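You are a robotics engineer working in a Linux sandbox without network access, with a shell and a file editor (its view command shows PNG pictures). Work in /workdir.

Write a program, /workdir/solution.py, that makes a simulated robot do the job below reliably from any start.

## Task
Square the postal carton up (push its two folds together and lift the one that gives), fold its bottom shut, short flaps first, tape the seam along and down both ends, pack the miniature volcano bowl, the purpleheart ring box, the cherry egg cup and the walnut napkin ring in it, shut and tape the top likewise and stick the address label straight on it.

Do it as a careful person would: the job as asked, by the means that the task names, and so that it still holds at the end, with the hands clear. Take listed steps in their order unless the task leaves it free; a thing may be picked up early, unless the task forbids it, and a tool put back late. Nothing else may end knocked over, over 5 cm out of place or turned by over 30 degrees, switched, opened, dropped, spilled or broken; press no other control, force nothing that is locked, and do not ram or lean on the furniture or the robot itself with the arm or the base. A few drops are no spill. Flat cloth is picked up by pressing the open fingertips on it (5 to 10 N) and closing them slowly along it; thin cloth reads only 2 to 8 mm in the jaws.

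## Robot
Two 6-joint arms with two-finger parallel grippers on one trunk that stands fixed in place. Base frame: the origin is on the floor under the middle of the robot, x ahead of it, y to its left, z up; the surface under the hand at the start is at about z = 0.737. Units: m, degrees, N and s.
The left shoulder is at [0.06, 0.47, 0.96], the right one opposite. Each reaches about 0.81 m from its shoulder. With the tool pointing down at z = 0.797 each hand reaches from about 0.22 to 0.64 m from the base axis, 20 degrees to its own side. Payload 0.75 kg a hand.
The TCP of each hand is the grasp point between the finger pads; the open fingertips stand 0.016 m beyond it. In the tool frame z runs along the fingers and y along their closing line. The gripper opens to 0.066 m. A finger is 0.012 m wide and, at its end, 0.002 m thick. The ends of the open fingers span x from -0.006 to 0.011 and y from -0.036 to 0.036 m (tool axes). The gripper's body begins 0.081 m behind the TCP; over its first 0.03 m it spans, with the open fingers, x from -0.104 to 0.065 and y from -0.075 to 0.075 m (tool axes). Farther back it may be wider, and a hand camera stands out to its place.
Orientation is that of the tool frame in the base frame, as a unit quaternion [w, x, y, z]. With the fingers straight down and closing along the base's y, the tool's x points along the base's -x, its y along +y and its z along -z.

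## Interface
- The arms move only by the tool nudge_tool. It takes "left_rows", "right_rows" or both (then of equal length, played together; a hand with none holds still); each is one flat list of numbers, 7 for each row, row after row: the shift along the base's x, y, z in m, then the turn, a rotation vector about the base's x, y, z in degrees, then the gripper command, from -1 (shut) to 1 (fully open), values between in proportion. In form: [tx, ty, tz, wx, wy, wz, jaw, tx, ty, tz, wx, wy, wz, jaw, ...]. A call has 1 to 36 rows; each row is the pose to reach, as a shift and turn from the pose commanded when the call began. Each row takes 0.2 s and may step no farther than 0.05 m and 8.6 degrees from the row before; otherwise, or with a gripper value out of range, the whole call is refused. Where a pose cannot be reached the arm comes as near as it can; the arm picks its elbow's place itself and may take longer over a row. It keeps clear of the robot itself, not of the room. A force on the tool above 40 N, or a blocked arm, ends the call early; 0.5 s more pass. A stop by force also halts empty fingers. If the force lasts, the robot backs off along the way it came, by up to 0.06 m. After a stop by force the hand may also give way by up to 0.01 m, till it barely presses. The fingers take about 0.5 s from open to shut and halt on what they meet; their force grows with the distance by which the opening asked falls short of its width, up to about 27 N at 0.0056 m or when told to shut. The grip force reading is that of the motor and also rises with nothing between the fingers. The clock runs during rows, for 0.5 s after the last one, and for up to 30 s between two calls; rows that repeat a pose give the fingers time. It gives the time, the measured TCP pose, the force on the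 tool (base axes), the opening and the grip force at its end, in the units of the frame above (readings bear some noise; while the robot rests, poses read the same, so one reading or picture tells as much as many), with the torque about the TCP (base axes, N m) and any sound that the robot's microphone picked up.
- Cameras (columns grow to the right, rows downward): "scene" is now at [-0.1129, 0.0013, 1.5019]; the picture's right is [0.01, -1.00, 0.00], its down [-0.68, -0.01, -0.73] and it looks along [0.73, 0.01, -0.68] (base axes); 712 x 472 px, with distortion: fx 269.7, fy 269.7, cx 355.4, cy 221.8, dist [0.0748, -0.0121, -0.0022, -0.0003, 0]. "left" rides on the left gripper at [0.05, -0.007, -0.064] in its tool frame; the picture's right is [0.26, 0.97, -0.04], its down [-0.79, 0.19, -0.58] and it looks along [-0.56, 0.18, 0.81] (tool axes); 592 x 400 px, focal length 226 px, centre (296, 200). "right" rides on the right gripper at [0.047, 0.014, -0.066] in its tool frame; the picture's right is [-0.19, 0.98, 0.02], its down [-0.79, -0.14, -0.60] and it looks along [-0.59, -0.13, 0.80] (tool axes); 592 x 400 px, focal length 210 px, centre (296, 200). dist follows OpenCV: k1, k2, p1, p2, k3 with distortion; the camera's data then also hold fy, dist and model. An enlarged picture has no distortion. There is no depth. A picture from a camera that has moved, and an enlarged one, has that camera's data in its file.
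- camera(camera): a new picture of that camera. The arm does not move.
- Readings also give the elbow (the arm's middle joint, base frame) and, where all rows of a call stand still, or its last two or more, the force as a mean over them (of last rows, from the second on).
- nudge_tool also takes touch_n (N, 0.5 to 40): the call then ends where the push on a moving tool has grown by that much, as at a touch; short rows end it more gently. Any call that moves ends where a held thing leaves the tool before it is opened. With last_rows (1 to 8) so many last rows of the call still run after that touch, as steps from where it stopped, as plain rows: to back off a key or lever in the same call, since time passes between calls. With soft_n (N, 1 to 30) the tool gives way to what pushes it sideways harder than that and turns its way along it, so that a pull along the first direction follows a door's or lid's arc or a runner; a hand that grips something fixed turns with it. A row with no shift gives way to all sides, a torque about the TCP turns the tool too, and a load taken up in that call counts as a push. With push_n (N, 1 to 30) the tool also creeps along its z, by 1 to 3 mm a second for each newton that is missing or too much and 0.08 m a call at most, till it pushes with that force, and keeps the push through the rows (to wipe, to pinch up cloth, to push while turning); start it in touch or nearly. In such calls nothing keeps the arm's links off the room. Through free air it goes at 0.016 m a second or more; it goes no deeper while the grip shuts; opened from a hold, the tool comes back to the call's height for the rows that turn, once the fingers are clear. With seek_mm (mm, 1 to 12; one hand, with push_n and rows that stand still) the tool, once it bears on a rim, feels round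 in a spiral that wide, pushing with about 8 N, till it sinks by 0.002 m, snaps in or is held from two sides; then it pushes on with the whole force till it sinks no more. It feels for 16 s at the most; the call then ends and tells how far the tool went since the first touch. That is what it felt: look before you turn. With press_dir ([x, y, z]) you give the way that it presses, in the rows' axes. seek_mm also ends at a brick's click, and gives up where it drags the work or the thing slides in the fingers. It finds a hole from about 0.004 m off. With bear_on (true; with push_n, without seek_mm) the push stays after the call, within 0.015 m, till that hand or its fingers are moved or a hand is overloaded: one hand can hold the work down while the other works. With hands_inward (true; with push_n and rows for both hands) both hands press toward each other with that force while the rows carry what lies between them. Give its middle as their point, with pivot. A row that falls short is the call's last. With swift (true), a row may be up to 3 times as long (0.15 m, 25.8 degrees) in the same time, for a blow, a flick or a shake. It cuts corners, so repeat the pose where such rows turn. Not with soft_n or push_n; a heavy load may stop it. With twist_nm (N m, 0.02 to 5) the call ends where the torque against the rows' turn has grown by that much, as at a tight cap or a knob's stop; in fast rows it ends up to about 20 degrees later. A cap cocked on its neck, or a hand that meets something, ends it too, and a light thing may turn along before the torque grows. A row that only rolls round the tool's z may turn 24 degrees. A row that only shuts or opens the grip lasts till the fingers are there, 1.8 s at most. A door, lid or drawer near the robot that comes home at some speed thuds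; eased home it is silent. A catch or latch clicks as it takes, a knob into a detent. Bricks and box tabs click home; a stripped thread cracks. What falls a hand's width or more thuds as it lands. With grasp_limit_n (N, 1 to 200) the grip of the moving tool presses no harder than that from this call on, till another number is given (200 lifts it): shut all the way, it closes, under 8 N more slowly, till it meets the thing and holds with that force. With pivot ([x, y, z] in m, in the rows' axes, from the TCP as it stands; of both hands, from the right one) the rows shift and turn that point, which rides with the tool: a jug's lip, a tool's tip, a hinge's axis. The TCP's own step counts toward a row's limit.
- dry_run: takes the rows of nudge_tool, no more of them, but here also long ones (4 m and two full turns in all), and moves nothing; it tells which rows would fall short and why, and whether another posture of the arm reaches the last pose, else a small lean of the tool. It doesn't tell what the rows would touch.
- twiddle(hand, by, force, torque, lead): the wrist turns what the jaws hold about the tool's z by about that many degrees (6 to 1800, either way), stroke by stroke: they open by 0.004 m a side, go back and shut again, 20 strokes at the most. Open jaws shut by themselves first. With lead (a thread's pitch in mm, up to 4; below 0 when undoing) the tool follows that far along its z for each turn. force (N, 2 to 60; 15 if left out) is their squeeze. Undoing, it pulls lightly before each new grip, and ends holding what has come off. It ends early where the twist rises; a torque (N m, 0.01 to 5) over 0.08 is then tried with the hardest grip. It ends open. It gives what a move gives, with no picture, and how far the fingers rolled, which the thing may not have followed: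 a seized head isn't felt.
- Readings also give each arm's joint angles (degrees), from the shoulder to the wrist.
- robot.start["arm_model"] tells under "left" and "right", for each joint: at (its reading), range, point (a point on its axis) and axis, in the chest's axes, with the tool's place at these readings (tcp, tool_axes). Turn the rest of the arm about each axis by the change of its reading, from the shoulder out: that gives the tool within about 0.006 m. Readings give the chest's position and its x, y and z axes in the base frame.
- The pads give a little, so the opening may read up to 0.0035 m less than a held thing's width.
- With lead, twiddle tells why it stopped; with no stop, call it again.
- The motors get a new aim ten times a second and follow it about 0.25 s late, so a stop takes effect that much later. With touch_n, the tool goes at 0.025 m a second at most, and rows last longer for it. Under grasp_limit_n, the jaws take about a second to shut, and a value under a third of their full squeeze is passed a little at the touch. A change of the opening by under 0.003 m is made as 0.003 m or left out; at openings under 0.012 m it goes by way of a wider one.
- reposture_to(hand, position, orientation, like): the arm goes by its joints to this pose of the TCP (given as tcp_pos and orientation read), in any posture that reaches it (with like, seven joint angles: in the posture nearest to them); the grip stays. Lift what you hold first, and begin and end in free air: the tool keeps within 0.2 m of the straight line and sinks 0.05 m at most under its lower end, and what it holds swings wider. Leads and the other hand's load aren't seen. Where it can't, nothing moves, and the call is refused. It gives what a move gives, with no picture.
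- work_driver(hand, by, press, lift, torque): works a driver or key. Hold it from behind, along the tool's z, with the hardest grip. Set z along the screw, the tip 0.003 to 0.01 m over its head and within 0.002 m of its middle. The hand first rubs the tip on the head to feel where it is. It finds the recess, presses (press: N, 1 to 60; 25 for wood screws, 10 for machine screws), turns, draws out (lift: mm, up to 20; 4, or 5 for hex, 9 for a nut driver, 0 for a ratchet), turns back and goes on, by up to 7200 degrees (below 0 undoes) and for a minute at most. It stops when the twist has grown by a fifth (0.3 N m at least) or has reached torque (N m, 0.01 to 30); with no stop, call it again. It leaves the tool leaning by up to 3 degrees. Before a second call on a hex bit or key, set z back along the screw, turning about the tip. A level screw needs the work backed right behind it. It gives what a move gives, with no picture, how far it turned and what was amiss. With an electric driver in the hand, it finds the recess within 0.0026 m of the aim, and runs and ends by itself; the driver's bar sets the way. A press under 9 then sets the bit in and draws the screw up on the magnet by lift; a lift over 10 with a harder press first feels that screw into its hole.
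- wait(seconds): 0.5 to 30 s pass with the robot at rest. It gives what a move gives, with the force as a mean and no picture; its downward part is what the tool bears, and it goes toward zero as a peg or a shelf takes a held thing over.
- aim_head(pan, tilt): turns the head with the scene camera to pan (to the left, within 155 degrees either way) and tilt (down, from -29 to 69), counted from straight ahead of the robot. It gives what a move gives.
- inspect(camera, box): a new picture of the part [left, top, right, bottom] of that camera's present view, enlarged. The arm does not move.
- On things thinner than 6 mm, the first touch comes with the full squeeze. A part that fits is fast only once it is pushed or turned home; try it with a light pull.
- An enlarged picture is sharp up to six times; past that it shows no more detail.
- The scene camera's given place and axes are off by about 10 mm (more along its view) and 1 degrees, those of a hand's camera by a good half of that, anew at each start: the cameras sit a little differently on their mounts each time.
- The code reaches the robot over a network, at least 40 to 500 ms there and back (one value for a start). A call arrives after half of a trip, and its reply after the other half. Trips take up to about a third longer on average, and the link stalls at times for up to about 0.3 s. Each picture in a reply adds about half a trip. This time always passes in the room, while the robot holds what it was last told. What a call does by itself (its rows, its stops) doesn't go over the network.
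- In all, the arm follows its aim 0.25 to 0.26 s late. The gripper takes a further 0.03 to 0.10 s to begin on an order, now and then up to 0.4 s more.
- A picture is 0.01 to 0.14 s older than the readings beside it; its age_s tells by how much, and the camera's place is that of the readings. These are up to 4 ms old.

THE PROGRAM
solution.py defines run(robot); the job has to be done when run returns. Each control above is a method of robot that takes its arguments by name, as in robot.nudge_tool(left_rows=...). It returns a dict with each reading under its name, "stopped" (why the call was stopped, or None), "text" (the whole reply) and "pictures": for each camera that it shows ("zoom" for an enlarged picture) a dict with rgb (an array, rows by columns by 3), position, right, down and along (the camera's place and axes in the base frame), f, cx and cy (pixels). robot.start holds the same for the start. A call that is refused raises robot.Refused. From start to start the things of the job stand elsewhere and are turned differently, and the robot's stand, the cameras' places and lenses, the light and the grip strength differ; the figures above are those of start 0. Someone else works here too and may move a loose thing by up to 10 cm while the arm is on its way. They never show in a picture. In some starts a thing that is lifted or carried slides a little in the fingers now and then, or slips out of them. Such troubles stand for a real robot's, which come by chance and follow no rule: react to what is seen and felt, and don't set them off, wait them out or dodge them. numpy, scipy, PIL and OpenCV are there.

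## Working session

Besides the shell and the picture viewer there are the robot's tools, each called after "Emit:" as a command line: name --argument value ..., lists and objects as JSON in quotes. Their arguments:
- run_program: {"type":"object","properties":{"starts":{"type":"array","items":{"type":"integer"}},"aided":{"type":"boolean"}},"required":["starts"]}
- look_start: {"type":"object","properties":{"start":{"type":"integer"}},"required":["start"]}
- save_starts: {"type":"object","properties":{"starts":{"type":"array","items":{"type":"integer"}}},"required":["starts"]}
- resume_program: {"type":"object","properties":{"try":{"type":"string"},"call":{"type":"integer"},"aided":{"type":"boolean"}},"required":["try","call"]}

Start 0 reads:
clock: 0.0
left_tcp_pos: [0.382, 0.1686, 0.9671]
left_orientation: [-0.009, 0.0, 1.0, 0.009]
left_contact_force: [0.1, 0.1, 0.5]
left_moment: [0.0, -0.02, 0.0]
left_finger_gap: 0.066
left_grip_force: 0.1
left_joint angles: [43.1, 18.6, 0.0, 82.8, 0.0, 80.1, 43.0]
left_elbow: [0.1709, 0.3661, 1.2251]
right_tcp_pos: [0.3787, -0.173, 0.9876]
right_orientation: [-0.008, -0.003, 1.0, -0.007]
right_contact_force: [-0.1, 0.3, 1.1]
right_moment: [-0.02, -0.03, -0.01]
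right_finger_gap: 0.066
right_grip_force: 0.1
right_joint angles: [42.9, 16.6, 0.0, 81.6, 0.1, 83.0, 42.5]
right_elbow: [0.1651, -0.3731, 1.23]
chest position: [0.0003, 0.0002, 0.9599]
chest axes: [[1.0, 0.0002, 0.0], [-0.0002, 1.0, 0.0], [0.0, 0.0, 1.0]]
head pan, tilt: [0.8, 42.8]
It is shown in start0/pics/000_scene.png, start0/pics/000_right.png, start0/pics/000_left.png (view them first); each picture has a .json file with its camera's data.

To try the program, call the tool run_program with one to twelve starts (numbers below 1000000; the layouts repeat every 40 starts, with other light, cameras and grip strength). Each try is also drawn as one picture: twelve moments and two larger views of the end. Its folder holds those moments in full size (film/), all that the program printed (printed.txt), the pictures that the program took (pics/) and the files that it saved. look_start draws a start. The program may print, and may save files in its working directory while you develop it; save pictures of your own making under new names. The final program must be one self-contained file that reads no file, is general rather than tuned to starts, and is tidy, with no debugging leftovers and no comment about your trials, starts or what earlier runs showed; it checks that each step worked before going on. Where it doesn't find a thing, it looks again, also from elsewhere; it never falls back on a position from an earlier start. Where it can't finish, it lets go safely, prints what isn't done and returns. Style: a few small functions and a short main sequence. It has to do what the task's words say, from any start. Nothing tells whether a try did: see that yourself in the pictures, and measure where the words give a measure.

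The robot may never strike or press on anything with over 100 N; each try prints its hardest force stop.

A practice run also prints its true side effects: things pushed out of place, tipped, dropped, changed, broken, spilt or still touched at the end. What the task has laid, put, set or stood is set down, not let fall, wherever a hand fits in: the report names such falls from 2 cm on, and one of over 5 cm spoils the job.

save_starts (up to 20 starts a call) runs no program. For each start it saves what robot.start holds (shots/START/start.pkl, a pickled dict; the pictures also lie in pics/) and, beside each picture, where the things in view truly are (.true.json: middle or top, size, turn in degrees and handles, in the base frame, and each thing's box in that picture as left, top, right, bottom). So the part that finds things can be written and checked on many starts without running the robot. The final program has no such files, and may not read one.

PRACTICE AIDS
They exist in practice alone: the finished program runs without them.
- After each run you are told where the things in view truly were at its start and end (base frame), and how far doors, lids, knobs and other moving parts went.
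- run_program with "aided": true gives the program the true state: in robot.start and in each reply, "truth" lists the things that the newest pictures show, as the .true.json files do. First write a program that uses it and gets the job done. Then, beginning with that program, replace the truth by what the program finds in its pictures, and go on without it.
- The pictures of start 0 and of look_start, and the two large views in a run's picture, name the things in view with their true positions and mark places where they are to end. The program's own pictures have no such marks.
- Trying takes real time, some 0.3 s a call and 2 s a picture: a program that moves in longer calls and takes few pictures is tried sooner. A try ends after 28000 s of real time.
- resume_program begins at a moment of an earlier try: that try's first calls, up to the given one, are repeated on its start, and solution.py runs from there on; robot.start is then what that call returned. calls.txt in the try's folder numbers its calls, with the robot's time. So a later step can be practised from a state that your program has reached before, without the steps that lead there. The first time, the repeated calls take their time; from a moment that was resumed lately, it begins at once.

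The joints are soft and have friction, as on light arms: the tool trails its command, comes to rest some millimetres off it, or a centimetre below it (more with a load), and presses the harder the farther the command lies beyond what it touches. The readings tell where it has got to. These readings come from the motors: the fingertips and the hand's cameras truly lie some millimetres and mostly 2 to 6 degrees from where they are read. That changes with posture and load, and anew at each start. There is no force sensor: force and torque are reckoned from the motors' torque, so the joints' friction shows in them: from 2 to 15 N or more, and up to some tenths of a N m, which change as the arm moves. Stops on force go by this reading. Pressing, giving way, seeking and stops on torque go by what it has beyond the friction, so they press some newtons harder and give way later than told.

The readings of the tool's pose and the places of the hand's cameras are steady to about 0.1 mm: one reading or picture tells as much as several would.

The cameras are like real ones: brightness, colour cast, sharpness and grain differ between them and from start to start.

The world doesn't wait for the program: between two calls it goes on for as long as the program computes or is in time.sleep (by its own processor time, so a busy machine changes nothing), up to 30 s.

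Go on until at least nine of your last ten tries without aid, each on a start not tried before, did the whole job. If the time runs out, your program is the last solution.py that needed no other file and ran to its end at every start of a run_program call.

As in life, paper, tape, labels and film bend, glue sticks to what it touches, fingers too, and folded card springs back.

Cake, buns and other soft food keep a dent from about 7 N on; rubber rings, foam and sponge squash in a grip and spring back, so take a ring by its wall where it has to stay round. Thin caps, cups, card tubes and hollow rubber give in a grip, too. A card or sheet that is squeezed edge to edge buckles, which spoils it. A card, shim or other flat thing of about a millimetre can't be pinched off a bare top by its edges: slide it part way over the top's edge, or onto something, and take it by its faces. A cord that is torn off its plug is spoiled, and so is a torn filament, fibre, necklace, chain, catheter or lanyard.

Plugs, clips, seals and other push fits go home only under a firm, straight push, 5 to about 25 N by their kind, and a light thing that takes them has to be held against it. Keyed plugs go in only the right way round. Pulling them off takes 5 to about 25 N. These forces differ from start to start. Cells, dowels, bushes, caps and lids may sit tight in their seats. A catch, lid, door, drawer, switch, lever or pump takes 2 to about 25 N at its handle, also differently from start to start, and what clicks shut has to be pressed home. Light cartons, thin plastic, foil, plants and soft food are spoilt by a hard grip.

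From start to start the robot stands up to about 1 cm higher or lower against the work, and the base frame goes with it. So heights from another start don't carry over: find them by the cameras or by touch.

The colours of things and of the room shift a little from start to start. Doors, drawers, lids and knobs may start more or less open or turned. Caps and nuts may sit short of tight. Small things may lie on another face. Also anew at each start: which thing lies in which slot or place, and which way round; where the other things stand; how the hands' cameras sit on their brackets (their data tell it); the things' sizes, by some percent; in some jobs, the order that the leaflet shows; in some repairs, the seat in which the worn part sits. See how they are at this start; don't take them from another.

```bash
cd /workdir; ls -laR . | head -50; cat start0/pics/*.json; nproc; free -g; python3 -V
```

```text
.:
total 16
drwxr-xr-x  4 agent agent 4096 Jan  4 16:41 .
drwxr-xr-x 22 root  root  4096 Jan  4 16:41 ..
drwxr-xr-x  2 agent agent 4096 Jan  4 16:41 pics
drwxr-xr-x  3 agent agent 4096 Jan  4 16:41 start0

./pics:
total 8
drwxr-xr-x 2 agent agent 4096 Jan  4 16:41 .
drwxr-xr-x 4 agent agent 4096 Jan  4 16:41 ..

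./start0:
total 12
drwxr-xr-x 3 agent agent 4096 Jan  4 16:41 .
drwxr-xr-x 4 agent agent 4096 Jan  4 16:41 ..
drwxr-xr-x 2 agent agent 4096 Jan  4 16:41 pics

./start0/pics:
total 1164
drwxr-xr-x 2 agent agent   4096 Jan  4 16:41 .
drwxr-xr-x 3 agent agent   4096 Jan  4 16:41 ..
-rw-r--r-- 1 agent agent    198 Jan  1  1970 000_left.json
-rw-r--r-- 1 agent agent 327889 Jan  1  1970 000_left.png
-rw-r--r-- 1 agent agent    197 Jan  1  1970 000_right.json
-rw-r--r-- 1 agent agent 344953 Jan  1  1970 000_right.png
-rw-r--r-- 1 agent agent    278 Jan  1  1970 000_scene.json
-rw-r--r-- 1 agent agent 487658 Jan  1  1970 000_scene.png
{"position": [0.3332, 0.1588, 1.0317], "right": [-0.2572, 0.9645, 0.0611], "down": [0.8006, 0.1772, 0.5723], "along": [0.5412, 0.1962, -0.8177], "f": 226.4, "cx": 296.0, "cy": 200.0, "age_s": 0.068}{"position": [0.333, -0.1577, 1.0551], "right": [0.1831, 0.9823, -0.039], "down": [0.7981, -0.1254, 0.5894], "along": [0.5741, -0.139, -0.807], "f": 209.9, "cx": 296.0, "cy": 200.0, "age_s": 0.085}{"position": [-0.1129, 0.0013, 1.5019], "right": [0.0137, -0.9999, 0.0], "down": [-0.6792, -0.0093, -0.7339], "along": [0.7338, 0.0101, -0.6793], "f": 269.7, "cx": 355.4, "cy": 221.8, "fy": 269.7, "dist": [0.0748, -0.0121, -0.0022, -0.0003, 0], "model": "radial", "age_s": 0.09}2
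               total        used        free      shared  buff/cache   available
Mem:               3           0           3           0           0           3
Swap:              0           0           0
Python 3.13.15
```

View /workdir/start0/pics/000_scene.png

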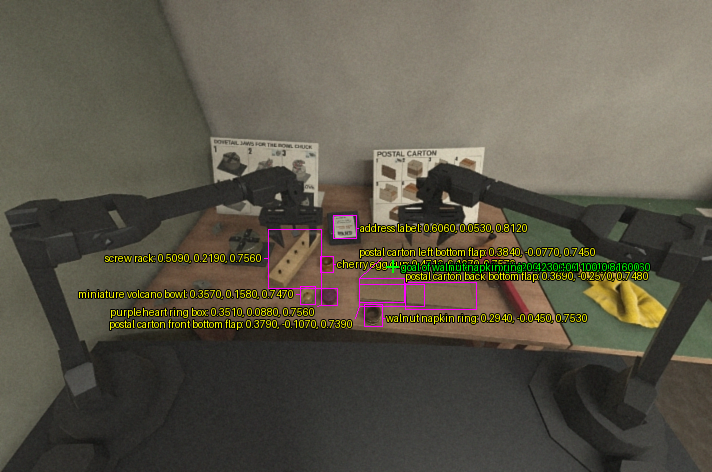

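View /workdir/start0/pics/000_left.png

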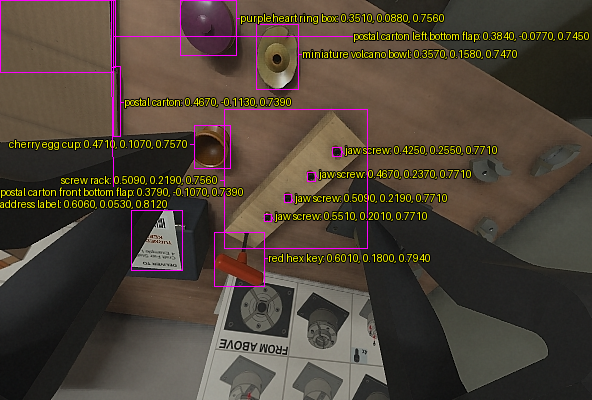

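View /workdir/start0/pics/000_right.png

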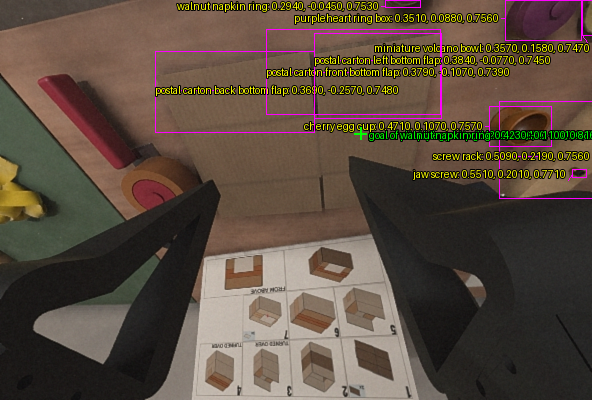

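Emit:
save_starts --starts '[0,1,2,3,4,5,6,7,8,9,10,11,12,13,14,15,16,17,18,19]'

```text
shots/0: start.pkl, pics/000_scene.true.json, pics/000_right.true.json, pics/000_left.true.json
shots/1: start.pkl, pics/000_scene.true.json, pics/000_right.true.json, pics/000_left.true.json
shots/2: start.pkl, pics/000_scene.true.json, pics/000_right.true.json, pics/000_left.true.json
shots/3: start.pkl, pics/000_scene.true.json, pics/000_right.true.json, pics/000_left.true.json
shots/4: start.pkl, pics/000_scene.true.json, pics/000_right.true.json, pics/000_left.true.json
shots/5: start.pkl, pics/000_scene.true.json, pics/000_right.true.json, pics/000_left.true.json
shots/6: start.pkl, pics/000_scene.true.json, pics/000_right.true.json, pics/000_left.true.json
shots/7: start.pkl, pics/000_scene.true.json, pics/000_right.true.json, pics/000_left.true.json
shots/8: start.pkl, pics/000_scene.true.json, pics/000_right.true.json, pics/000_left.true.json
shots/9: start.pkl, pics/000_scene.true.json, pics/000_right.true.json, pics/000_left.true.json
shots/10: start.pkl, pics/000_scene.true.json, pics/000_right.true.json, pics/000_left.true.json
shots/11: start.pkl, pics/000_scene.true.json, pics/000_right.true.json, pics/000_left.true.json
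shots/12: start.pkl, pics/000_scene.true.json, pics/000_right.true.json, pics/000_left.true.json
shots/13: start.pkl, pics/000_scene.true.json, pics/000_right.true.json, pics/000_left.true.json
shots/14: start.pkl, pics/000_scene.true.json, pics/000_right.true.json, pics/000_left.true.json
shots/15: start.pkl, pics/000_scene.true.json, pics/000_right.true.json, pics/000_left.true.json
shots/16: start.pkl, pics/000_scene.true.json, pics/000_right.true.json, pics/000_left.true.json
shots/17: start.pkl, pics/000_scene.true.json, pics/000_right.true.json, pics/000_left.true.json
shots/18: start.pkl, pics/000_scene.true.json, pics/000_right.true.json, pics/000_left.true.json
shots/19: start.pkl, pics/000_scene.true.json, pics/000_right.true.json, pics/000_left.true.json
```

Emit:
look_start --start 1

```text
clock: 0.0
left_tcp_pos: [0.3071, 0.1769, 1.0572]
left_orientation: [-0.007, 0.002, 1.0, 0.008]
left_contact_force: [-0.3, -0.4, 0.2]
left_moment: [-0.01, 0.04, 0.0]
left_finger_gap: 0.066
left_grip_force: 0.1
left_joint angles: [49.9, 5.4, 0.0, 83.9, 0.0, 91.9, 49.7]
left_elbow: [0.116, 0.4028, 1.2531]
right_tcp_pos: [0.3397, -0.0923, 1.022]
right_orientation: [-0.007, -0.003, 1.0, -0.01]
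right_contact_force: [-0.2, -0.9, -0.9]
right_moment: [-0.02, 0.02, 0.01]
right_finger_gap: 0.066
right_grip_force: 0.1
right_joint angles: [53.5, 23.7, 0.0, 64.3, 0.0, 93.4, 53.1]
right_elbow: [0.1639, -0.3289, 1.2111]
chest position: [-0.0001, 0.0001, 0.9601]
chest axes: [[1.0, -0.0004, 0.0], [0.0004, 1.0, 0.0], [0.0, 0.0, 1.0]]
head pan, tilt: [19.4, 54.5]
pictures: runs/002_start1/pics/000_scene.png, runs/002_start1/pics/000_right.png, runs/002_start1/pics/000_left.png
```

```bash
cd /workdir; cat shots/0/pics/000_scene.true.json | python3 -m json.tool --compact; echo; cat shots/0/pics/000_right.true.json; echo; python3 -c "
import pickle
s=pickle.load(open('shots/0/start.pkl','rb'))
for k,v in s.items():
    if k!='pictures': print(k, ':', v)
for k,v in s['pictures'].items(): print(k,{a:(b if a!='rgb' else b.shape) for a,b in v.items()})
"; pip list 2>/dev/null
```

```text
{"time_s":0.0,"things":[{"name":"postal carton","centre":[0.467,-0.113,0.739],"size":[0.21,0.101,0.004],"yaw":-94.0,"tilt":0,"foot_top_z":[0.737,0.741]},{"name":"miniature volcano bowl","centre":[0.357,0.158,0.747],"size":[0.059,0.044,0.021],"yaw":10.0,"tilt":0,"foot_top_z":[0.737,0.758],"box":[300,286,315,304]},{"name":"postal carton inside","top":[0.423,-0.11,0.816],"size":[0.198,0.138],"yaw":-94.0},{"name":"purpleheart ring box","centre":[0.351,0.088,0.756],"size":[0.049,0.049,0.039],"yaw":14.0,"tilt":0,"foot_top_z":[0.737,0.776],"box":[321,288,337,305]},{"name":"cherry egg cup","centre":[0.471,0.107,0.757],"size":[0.044,0.043,0.04],"yaw":139.0,"tilt":0,"foot_top_z":[0.737,0.777],"box":[320,256,333,272]},{"name":"walnut napkin ring","centre":[0.294,-0.045,0.753],"size":[0.051,0.051,0.031],"yaw":65.0,"tilt":0,"foot_top_z":[0.737,0.768],"box":[364,304,382,326]},{"name":"address label","centre":[0.606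,0.053,0.812],"size":[0.076,0.114,0.0],"yaw":-82.0,"tilt":0,"foot_top_z":[0.812,0.813],"box":[333,215,356,238]},{"name":"jaw screw","centre":[0.425,0.255,0.771],"size":[0.01,0.01,0.018],"yaw":157.0,"tilt":0,"foot_top_z":[0.762,0.78]},{"name":"jaw screw","centre":[0.467,0.237,0.771],"size":[0.01,0.01,0.018],"yaw":157.0,"tilt":0,"foot_top_z":[0.762,0.78]},{"name":"jaw screw","centre":[0.509,0.219,0.771],"size":[0.01,0.01,0.018],"yaw":157.0,"tilt":0,"foot_top_z":[0.762,0.78]},{"name":"postal carton back bottom flap","centre":[0.369,-0.257,0.748],"handles":[[0.337,-0.289,0.748]],"moves":"turns","axis":[-0.06,-1.0,0.0],"pivot":[0.407,-0.259,0.748],"now":0.0,"shut_open":[90.0,0.0],"box":[405,282,476,309]},{"name":"screw rack","centre":[0.509,0.219,0.756],"size":[0.06,0.24,0.037],"yaw":-113.0,"tilt":0,"foot_top_z":[0.737,0.774],"box":[268,229,321,288]},{"name":"postal carton front bottom flap","centre":[0.379,-0.107,0.739],"handles":[[0.351,-0.071,0.739]],"moves":"turns","axis":[0.06,1.0,0.0],"pivot":[0.417,-0.11,0.739],"now":0.0,"shut_open":[90.0,0.0],"box":[359,284,424,306]},{"name":"red hex key","centre":[0.601,0.18,0.794],"size":[0.072,0.016,0.106],"yaw":-113.0,"tilt":0,"foot_top_z":[0.741,0.847]},{"name":"jaw screw","centre":[0.551,0.201,0.771],"size":[0.01,0.01,0.018],"yaw":157.0,"tilt":0,"foot_top_z":[0.762,0.78]},{"name":"postal carton left bottom flap","centre":[0.384,-0.077,0.745],"handles":[[0.353,-0.1,0.746]],"moves":"turns","axis":[-0.06,-1.0,0.03],"pivot":[0.423,-0.08,0.745],"now":0.0,"shut_open":[90.0,0.0],"box":[359,278,404,302]}]}

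{"time_s": 0.0, "things": [{"name": "postal carton", "centre": [0.467, -0.113, 0.739], "size": [0.21, 0.101, 0.004], "yaw": -94.0, "tilt": 0, "foot_top_z": [0.737, 0.741]}, {"name": "miniature volcano bowl", "centre": [0.357, 0.158, 0.747], "size": [0.059, 0.044, 0.021], "yaw": 10.0, "tilt": 0, "foot_top_z": [0.737, 0.758], "box": [582, 0, 592, 35]}, {"name": "postal carton inside", "top": [0.423, -0.11, 0.816], "size": [0.198, 0.138], "yaw": -94.0}, {"name": "purpleheart ring box", "centre": [0.351, 0.088, 0.756], "size": [0.049, 0.049, 0.039], "yaw": 14.0, "tilt": 0, "foot_top_z": [0.737, 0.776], "box": [505, 0, 581, 40]}, {"name": "cherry egg cup", "centre": [0.471, 0.107, 0.757], "size": [0.044, 0.043, 0.04], "yaw": 139.0, "tilt": 0, "foot_top_z": [0.737, 0.777], "box": [489, 106, 551, 146]}, {"name": "walnut napkin ring", "centre": [0.294, -0.045, 0.753], "size": [0.051, 0.051, 0.031], "yaw": 65.0, "tilt": 0, "foot_top_z": [0.737, 0.768], "box": [385, 0, 420, 7]}, {"name": "address label", "centre": [0.606, 0.053, 0.812], "size": [0.076, 0.114, 0.0], "yaw": -82.0, "tilt": 0, "foot_top_z": [0.812, 0.813]}, {"name": "jaw screw", "centre": [0.425, 0.255, 0.771], "size": [0.01, 0.01, 0.018], "yaw": 157.0, "tilt": 0, "foot_top_z": [0.762, 0.78]}, {"name": "jaw screw", "centre": [0.467, 0.237, 0.771], "size": [0.01, 0.01, 0.018], "yaw": 157.0, "tilt": 0, "foot_top_z": [0.762, 0.78]}, {"name": "jaw screw", "centre": [0.509, 0.219, 0.771], "size": [0.01, 0.01, 0.018], "yaw": 157.0, "tilt": 0, "foot_top_z": [0.762, 0.78]}, {"name": "postal carton back bottom flap", "centre": [0.369, -0.257, 0.748], "handles": [[0.337, -0.289, 0.748]], "moves": "turns", "axis": [-0.06, -1.0, 0.0], "pivot": [0.407, -0.259, 0.748], "now": 0.0, "shut_open": [90.0, 0.0], "box": [155, 51, 314, 132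]}, {"name": "screw rack", "centre": [0.509, 0.219, 0.756], "size": [0.06, 0.24, 0.037], "yaw": -113.0, "tilt": 0, "foot_top_z": [0.737, 0.774], "box": [499, 101, 592, 198]}, {"name": "postal carton front bottom flap", "centre": [0.379, -0.107, 0.739], "handles": [[0.351, -0.071, 0.739]], "moves": "turns", "axis": [0.06, 1.0, 0.0], "pivot": [0.417, -0.11, 0.739], "now": 0.0, "shut_open": [90.0, 0.0], "box": [266, 29, 440, 114]}, {"name": "red hex key", "centre": [0.601, 0.18, 0.794], "size": [0.072, 0.016, 0.106], "yaw": -113.0, "tilt": 0, "foot_top_z": [0.741, 0.847]}, {"name": "jaw screw", "centre": [0.551, 0.201, 0.771], "size": [0.01, 0.01, 0.018], "yaw": 157.0, "tilt": 0, "foot_top_z": [0.762, 0.78], "box": [572, 169, 586, 177]}, {"name": "postal carton left bottom flap", "centre": [0.384, -0.077, 0.745], "handles": [[0.353, -0.1, 0.746]], "moves": "turns", "axis": [-0.06, -1.0, 0.03], "pivot": [0.423, -0.08, 0.745], "now": 0.0, "shut_open": [90.0, 0.0], "box": [314, 33, 441, 118]}]}
stopped : None
text : clock: 0.0
left_tcp_pos: [0.382, 0.1686, 0.9671]
left_orientation: [-0.009, 0.0, 1.0, 0.009]
left_contact_force: [0.1, 0.1, 0.5]
left_moment: [0.0, -0.02, 0.0]
left_finger_gap: 0.066
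left_grip_force: 0.1
left_joint angles: [43.1, 18.6, 0.0, 82.8, 0.0, 80.1, 43.0]
left_elbow: [0.1709, 0.3661, 1.2251]
right_tcp_pos: [0.3787, -0.173, 0.9876]
right_orientation: [-0.008, -0.003, 1.0, -0.007]
right_contact_force: [-0.1, 0.3, 1.1]
right_moment: [-0.02, -0.03, -0.01]
right_finger_gap: 0.066
right_grip_force: 0.1
right_joint angles: [42.9, 16.6, 0.0, 81.6, 0.1, 83.0, 42.5]
right_elbow: [0.1651, -0.3731, 1.23]
chest position: [0.0003, 0.0002, 0.9599]
chest axes: [[1.0, 0.0002, 0.0], [-0.0002, 1.0, 0.0], [0.0, 0.0, 1.0]]
head pan, tilt: [0.8, 42.8]
clock : 0.0
left_tcp_pos : [0.382, 0.1686, 0.9671]
left_orientation : [-0.009, 0.0, 1.0, 0.009]
left_contact_force : [0.1, 0.1, 0.5]
left_moment : [0.0, -0.02, 0.0]
left_finger_gap : 0.066
left_grip_force : 0.1
left_joint angles : [43.1, 18.6, 0.0, 82.8, 0.0, 80.1, 43.0]
left_elbow : [0.1709, 0.3661, 1.2251]
right_tcp_pos : [0.3787, -0.173, 0.9876]
right_orientation : [-0.008, -0.003, 1.0, -0.007]
right_contact_force : [-0.1, 0.3, 1.1]
right_moment : [-0.02, -0.03, -0.01]
right_finger_gap : 0.066
right_grip_force : 0.1
right_joint angles : [42.9, 16.6, 0.0, 81.6, 0.1, 83.0, 42.5]
right_elbow : [0.1651, -0.3731, 1.23]
chest position : [0.0003, 0.0002, 0.9599]
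chest axes : [[1.0, 0.0002, 0.0], [-0.0002, 1.0, 0.0], [0.0, 0.0, 1.0]]
head pan, tilt : [0.8, 42.8]
arm_model : {'left': {'at': [43.1, 18.56, 0.0, 82.76, -0.01, 80.09, 43.0], 'range': [[-175.0, 175.0], [-104.0, 70.0], [0.0, 0.0], [2.0, 178.0], [-175.0, 175.0], [-105.0, 126.0], [-175.0, 175.0]], 'point': [[0.06, 0.47, -0.048], [0.06, 0.47, 0.0], [0.06, 0.47, 0.0], [0.1709, 0.3662, 0.2655], [0.3141, 0.2322, 0.2262], [0.3857, 0.1652, 0.2066], [0.3838, 0.167, 0.1019]], 'axis': [[0.0, 0.0, -1.0], [0.6833, 0.7301, 0.0], [0.0, 0.0, 0.0], [0.6833, 0.7301, 0.0], [-0.7159, 0.67, 0.1963], [0.6833, 0.7301, 0.0002], [0.0178, -0.0169, 0.9997]], 'slides': [False, False, False, False, False, False, False], 'tcp': [0.3822, 0.1686, 0.0069], 'tool_axes': [[-0.9999, 0.0009, 0.017], [0.0012, 0.9999, 0.0169], [-0.017, 0.0169, -0.9997]]}, 'right': {'at': [42.94, 16.64, 0.0, 81.63, 0.08, 83.0, 42.48], 'range': [[-175.0, 175.0], [-104.0, 70.0], [0.0, 0.0], [2.0, 178.0], [-175.0, 175.0], [-105.0, 126.0], [-175.0, 175.0]], 'point': [[0.06, -0.47, -0.0481], [0.06, -0.47, 0.0], [0.06, -0.47, 0.0], [0.1647, -0.3726, 0.2704], [0.3096, -0.2378, 0.2416], [0.382, -0.1703, 0.2272], [0.3802, -0.1718, 0.1225]], 'axis': [[0.0, 0.0, 1.0], [-0.6813, 0.7321, 0.0], [0.0, 0.0, 0.0], [-0.6813, 0.7321, 0.0], [0.7244, 0.6742, -0.1438], [-0.6811, 0.7322, 0.0013], [-0.0172, -0.0141, -0.9998]], 'slides': [False, False, False, False, False, False, False], 'tcp': [0.3786, -0.1732, 0.0275], 'tool_axes': [[-0.9998, -0.0069, 0.0165], [-0.0071, 0.9999, -0.014], [-0.0164, -0.0141, -0.9998]]}}
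scene {'position': array([-1.1290e-01,  1.3000e-03,  1.5019e+00]), 'right': array([ 0.0137, -0.9999,  0.    ]), 'down': array([-0.6792, -0.0093, -0.7339]), 'along': array([ 0.7338,  0.0101, -0.6793]), 'f': 269.7, 'cx': 355.4, 'cy': 221.8, 'fy': 269.7, 'dist': array([ 0.0748, -0.0121, -0.0022, -0.0003,  0.    ]), 'model': 'radial', 'age_s': 0.09, 'rgb': (472, 712, 3)}
right {'position': array([ 0.333 , -0.1577,  1.0551]), 'right': array([ 0.1831,  0.9823, -0.039 ]), 'down': array([ 0.7981, -0.1254,  0.5894]), 'along': array([ 0.5741, -0.139 , -0.807 ]), 'f': 209.9, 'cx': 296.0, 'cy': 200.0, 'age_s': 0.085, 'rgb': (400, 592, 3)}
left {'position': array([0.3332, 0.1588, 1.0317]), 'right': array([-0.2572,  0.9645,  0.0611]), 'down': array([0.8006, 0.1772, 0.5723]), 'along': array([ 0.5412,  0.1962, -0.8177]), 'f': 226.4, 'cx': 296.0, 'cy': 200.0, 'age_s': 0.068, 'rgb': (400, 592, 3)}
```

View /workdir/runs/002_start1/pics/000_scene.png

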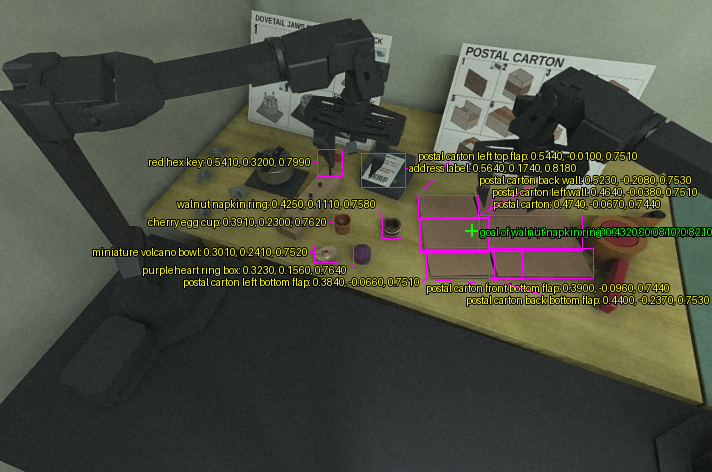

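```bash
cd /workdir; cat > solution.py <<'EOF'
import numpy as np, json
def run(robot):
    s=robot.start
    def rows(d,n): 
        out=[]
        for i in range(1,n+1): out+= list(np.array(d)*i/n)+[0,0,0,1]
        return out
    r=robot.nudge_tool(left_rows=rows(np.array([0.3,0.45,1.05])-s['left_tcp_pos'],12),right_rows=rows(np.array([0.3,-0.55,1.05])-s['right_tcp_pos'],12))
    print(r['text'])
    r=robot.aim_head(pan=-8,tilt=52)
    print(r['text'])
    r=robot.camera(camera='scene')
    for t in r['truth']['things'] if isinstance(r['truth'],dict) else r['truth']: print(json.dumps(t))
    for box in ([200,100,520,320],[340,100,470,190],[400,190,520,290],[270,150,350,210],[310,190,460,290]):
        r=robot.inspect(camera='scene',box=box)
        print(r['text'], {a:(b if a!='rgb' else b.shape) for a,b in r['pictures']['zoom'].items()})
EOF
```

```text
(no output)
```

Emit:
run_program --starts '[0]' --aided true

```text
start 0: the program ran to its end; ended at 8 s after 8 calls; force stops 0; side effects: none; picture: runs/003_start0/film.png
truly, at the start (base frame, m): postal carton middle [0.467, -0.113, 0.739], turned -94.0 degrees; miniature volcano bowl middle [0.357, 0.158, 0.747], turned 10.0 degrees; postal carton inside top [0.423, -0.11, 0.816], turned -94.0 degrees; purpleheart ring box middle [0.351, 0.088, 0.756], turned 14.0 degrees; cherry egg cup middle [0.471, 0.107, 0.757], turned 139.0 degrees; walnut napkin ring middle [0.294, -0.045, 0.753], turned 65.0 degrees; address label middle [0.606, 0.053, 0.812], turned -82.0 degrees; jaw screw middle [0.425, 0.255, 0.771], turned 157.0 degrees; jaw screw middle [0.467, 0.237, 0.771], turned 157.0 degrees; jaw screw middle [0.509, 0.219, 0.771], turned 157.0 degrees; postal carton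 back bottom flap middle [0.369, -0.257, 0.748], turned to 0.0 degrees (shut 90.0, open 0.0); screw rack middle [0.509, 0.219, 0.756], turned -113.0 degrees; postal carton front bottom flap middle [0.379, -0.107, 0.739], turned to 0.0 degrees (shut 90.0, open 0.0); red hex key middle [0.601, 0.18, 0.794], turned -113.0 degrees; jaw screw middle [0.551, 0.201, 0.771], turned 157.0 degrees; postal carton left bottom flap middle [0.384, -0.077, 0.745], turned to 0.0 degrees (shut 90.0, open 0.0)
truly, at the end (base frame, m): postal carton middle [0.467, -0.113, 0.739], turned -94.0 degrees; miniature volcano bowl middle [0.357, 0.158, 0.747], turned 10.0 degrees; postal carton inside top [0.423, -0.11, 0.816], turned -94.0 degrees; purpleheart ring box middle [0.351, 0.088, 0.756], turned 14.0 degrees; cherry egg cup middle [0.471, 0.107, 0.757], turned 139.0 degrees; walnut napkin ring middle [0.294, -0.045, 0.753], turned 65.0 degrees; address label middle [0.606, 0.053, 0.812], turned -82.0 degrees; dovetail jaw middle [0.389, 0.498, 0.751], turned -13.0 degrees; dovetail jaw middle [0.344, 0.587, 0.751], turned 70.0 degrees; red tape gun middle [0.451, -0.449, 0.766], turned 5.0 degrees; jaw screw middle [0.425, 0.255, 0.771], turned 157.0 degrees; jaw screw middle [0.467, 0.237, 0.771], turned 157.0 degrees; dovetail jaw middle [0.489, 0.602, 0.751], turned 145.0 degrees; duster middle [0.424, -0.8, 0.754], its own corners [[0.471, -0.774, 0.738], [0.509, -0.854, 0.756], [0.313, -0.851, 0.738], [0.406, -0.708, 0.738]], 31% lying open; postal carton right bottom flap middle [0.371, -0.287, 0.741], turned to -0.0 degrees (shut 90.0, open 0.0); jaw screw middle [0.509, 0.219, 0.771], turned 157.0 degrees
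truly, parts that move: postal carton back bottom flap turns from 90 (shut) to 0 (open) degrees: 0 at the start, 0 to 0 on the way, 0 at the end; postal carton front bottom flap turns from 90 (shut) to 0 (open) degrees: 0 at the start, 0 to 0 on the way, 0 at the end; postal carton left bottom flap turns from 90 (shut) to 0 (open) degrees: 0 at the start, 0 to 0 on the way, 0 at the end; postal carton right bottom flap turns from 90 (shut) to 0 (open) degrees: -0 at the start, -0 to -0 on the way, -0 at the end
0.762, 0.78]}
{"name": "jaw screw", "centre": [0.467, 0.237, 0.771], "size": [0.01, 0.01, 0.018], "yaw": 157.0, "tilt": 0, "foot_top_z": [0.762, 0.78]}
{"name": "dovetail jaw", "centre": [0.489, 0.602, 0.751], "size": [0.035, 0.064, 0.027], "yaw": 145.0, "tilt": 0, "foot_top_z": [0.737, 0.764]}
{"name": "duster", "centre": [0.424, -0.8, 0.754], "corners": [[0.31, -0.893, 0.745], [0.509, -0.854, 0.756], [0.492, -0.728, 0.76], [0.302, -0.763, 0.754]], "top_z": 0.802, "own_corners": [[0.471, -0.774, 0.738], [0.509, -0.854, 0.756], [0.313, -0.851, 0.738], [0.406, -0.708, 0.738]], "lies_open": 0.31}
{"name": "jaw screw", "centre": [0.509, 0.219, 0.771], "size": [0.01, 0.01, 0.018], "yaw": 157.0, "tilt": 0, "foot_top_z": [0.762, 0.78]}
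{"name": "postal carton back bottom flap", "centre": [0.369, -0.257, 0.748], "handles": [[0.337, -0.289, 0.748]], "moves": "turns", "axis": [-0.06, -1.0, 0.0], "pivot": [0.407, -0.259, 0.748], "now": 0.0, "shut_open": [90.0, 0.0]}
2.19 times; it has an f, cx and cy of its own {'position': array([-0.1235, -0.0117,  1.4874]), 'right': array([-0.1385, -0.9904,  0.    ]), 'down': array([-0.7812,  0.1093, -0.6147]), 'along': array([ 0.6087, -0.0852, -0.7888]), 'f': 589.3, 'cx': 346.4, 'cy': 261.5, 'age_s': 0.078, 'rgb': (475, 712, 3)}
5.36 times; it has an f, cx and cy of its own {'position': array([-0.1235, -0.0117,  1.4874]), 'right': array([-0.1385, -0.9904,  0.    ]), 'down': array([-0.7812,  0.1093, -0.6147]), 'along': array([ 0.6087, -0.0852, -0.7888]), 'f': 1446.5, 'cx': 93.8, 'cy': 642.1, 'age_s': 0.098, 'rgb': (475, 712, 3)}
4.77 times; it has an f, cx and cy of its own {'position': array([-0.1235, -0.0117,  1.4874]), 'right': array([-0.1385, -0.9904,  0.    ]), 'down': array([-0.7812,  0.1093, -0.6147]), 'along': array([ 0.6087, -0.0852, -0.7888]), 'f': 1286.2, 'cx': -133.1, 'cy': 150.8, 'age_s': 0.095, 'rgb': (475, 712, 3)}
7.96 times; it has an f, cx and cy of its own {'position': array([-0.1235, -0.0117,  1.4874]), 'right': array([-0.1385, -0.9904,  0.    ]), 'down': array([-0.7812,  0.1093, -0.6147]), 'along': array([ 0.6087, -0.0852, -0.7888]), 'f': 2147.1, 'cx': 714.6, 'cy': 567.6, 'age_s': 0.082, 'rgb': (475, 712, 3)}
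4.76 times; it has an f, cx and cy of its own {'position': array([-0.1235, -0.0117,  1.4874]), 'right': array([-0.1385, -0.9904,  0.    ]), 'down': array([-0.7812,  0.1093, -0.6147]), 'along': array([ 0.6087, -0.0852, -0.7888]), 'f': 1284.1, 'cx': 217.3, 'cy': 150.9, 'age_s': 0.089, 'rgb': (475, 712, 3)}
```

```bash
cd /workdir; ls -R runs/003_start0 | head -50; cat runs/003_start0/calls.txt | cut -c1-200; grep -E "carton|tape|label" runs/003_start0/printed.txt | cut -c1-400; head -30 runs/003_start0/printed.txt
```

```text
runs/003_start0:
calls.txt
film
film.png
pics
printed.txt
solution.py

runs/003_start0/film:
00_0s.png
01_0s.png
02_0s.png
03_5s.png
04_5s.png
05_5s.png
06_5s.png
07_5s.png
08_5s.png
09_8s.png
10_8s.png
11_8s.png

runs/003_start0/pics:
000_left.json
000_left.png
000_right.json
000_right.png
000_scene.json
000_scene.png
003_scene.json
003_scene.png
004_zoom.json
004_zoom.png
005_zoom.json
005_zoom.png
006_zoom.json
006_zoom.png
007_zoom.json
007_zoom.png
008_zoom.json
008_zoom.png
1 3.1 s nudge_tool
2 4.8 s aim_head
3 5.1 s camera
4 5.7 s inspect
5 6.2 s inspect
6 6.7 s inspect
7 7.2 s inspect
8 7.8 s inspect
{"name": "postal carton", "centre": [0.467, -0.113, 0.739], "size": [0.21, 0.101, 0.004], "yaw": -94.0, "tilt": 0, "foot_top_z": [0.737, 0.741]}
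{"name": "postal carton inside", "top": [0.423, -0.11, 0.816], "size": [0.198, 0.138], "yaw": -94.0}
{"name": "address label", "centre": [0.606, 0.053, 0.812], "size": [0.076, 0.114, 0.0], "yaw": -82.0, "tilt": 0, "foot_top_z": [0.812, 0.813]}
{"name": "red tape gun", "centre": [0.451, -0.449, 0.766], "size": [0.307, 0.125, 0.058], "yaw": 5.0, "tilt": 0, "foot_top_z": [0.737, 0.795], "handles": [[0.359, -0.474, 0.766]]}
{"name": "postal carton back bottom flap", "centre": [0.369, -0.257, 0.748], "handles": [[0.337, -0.289, 0.748]], "moves": "turns", "axis": [-0.06, -1.0, 0.0], "pivot": [0.407, -0.259, 0.748], "now": 0.0, "shut_open": [90.0, 0.0]}
clock: 3.1
left_tcp_pos: [0.3046, 0.4475, 1.0555]
left_orientation: [-0.006, 0.001, 1.0, 0.0]
left_contact_force: [3.5, -2.1, 2.0]
left_moment: [-0.03, -0.05, 0.05]
left_finger_gap: 0.066
left_grip_force: 0.2
left_joint angles: [5.2, -21.0, 0.0, 112.2, 0.0, 89.6, 5.1]
left_elbow: [0.0079, 0.475, 1.2609]
right_tcp_pos: [0.2983, -0.5483, 1.0507]
right_orientation: [-0.013, -0.002, 1.0, 0.005]
right_contact_force: [-0.4, 0.9, -3.1]
right_moment: [0.01, -0.06, -0.07]
right_finger_gap: 0.066
right_grip_force: 0.2
right_joint angles: [-18.3, -19.3, 0.0, 111.7, 0.1, 89.3, -18.5]
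right_elbow: [0.0189, -0.4569, 1.2631]
left joints allow a turn about the tool's z of: [180.0, -170.0]
right joints allow a turn about the tool's z of: [190.0, -150.0]
chest position: [0.0003, 0.0002, 0.9599]
chest axes: [[1.0, 0.0, 0.0], [0.0, 1.0, 0.0], [0.0, 0.0, 1.0]]
head pan, tilt: [0.8, 42.8]
clock: 4.8
left_tcp_pos: [0.3039, 0.448, 1.0558]
left_orientation: [-0.006, 0.002, 1.0, 0.0]
left_contact_force: [4.4, -1.6, 2.4]
left_moment: [-0.04, -0.07, 0.03]
left_finger_gap: 0.066
left_grip_force: 0.0
left_joint angles: [5.1, -21.1, 0.0, 112.2, 0.0, 89.7, 4.9]
```

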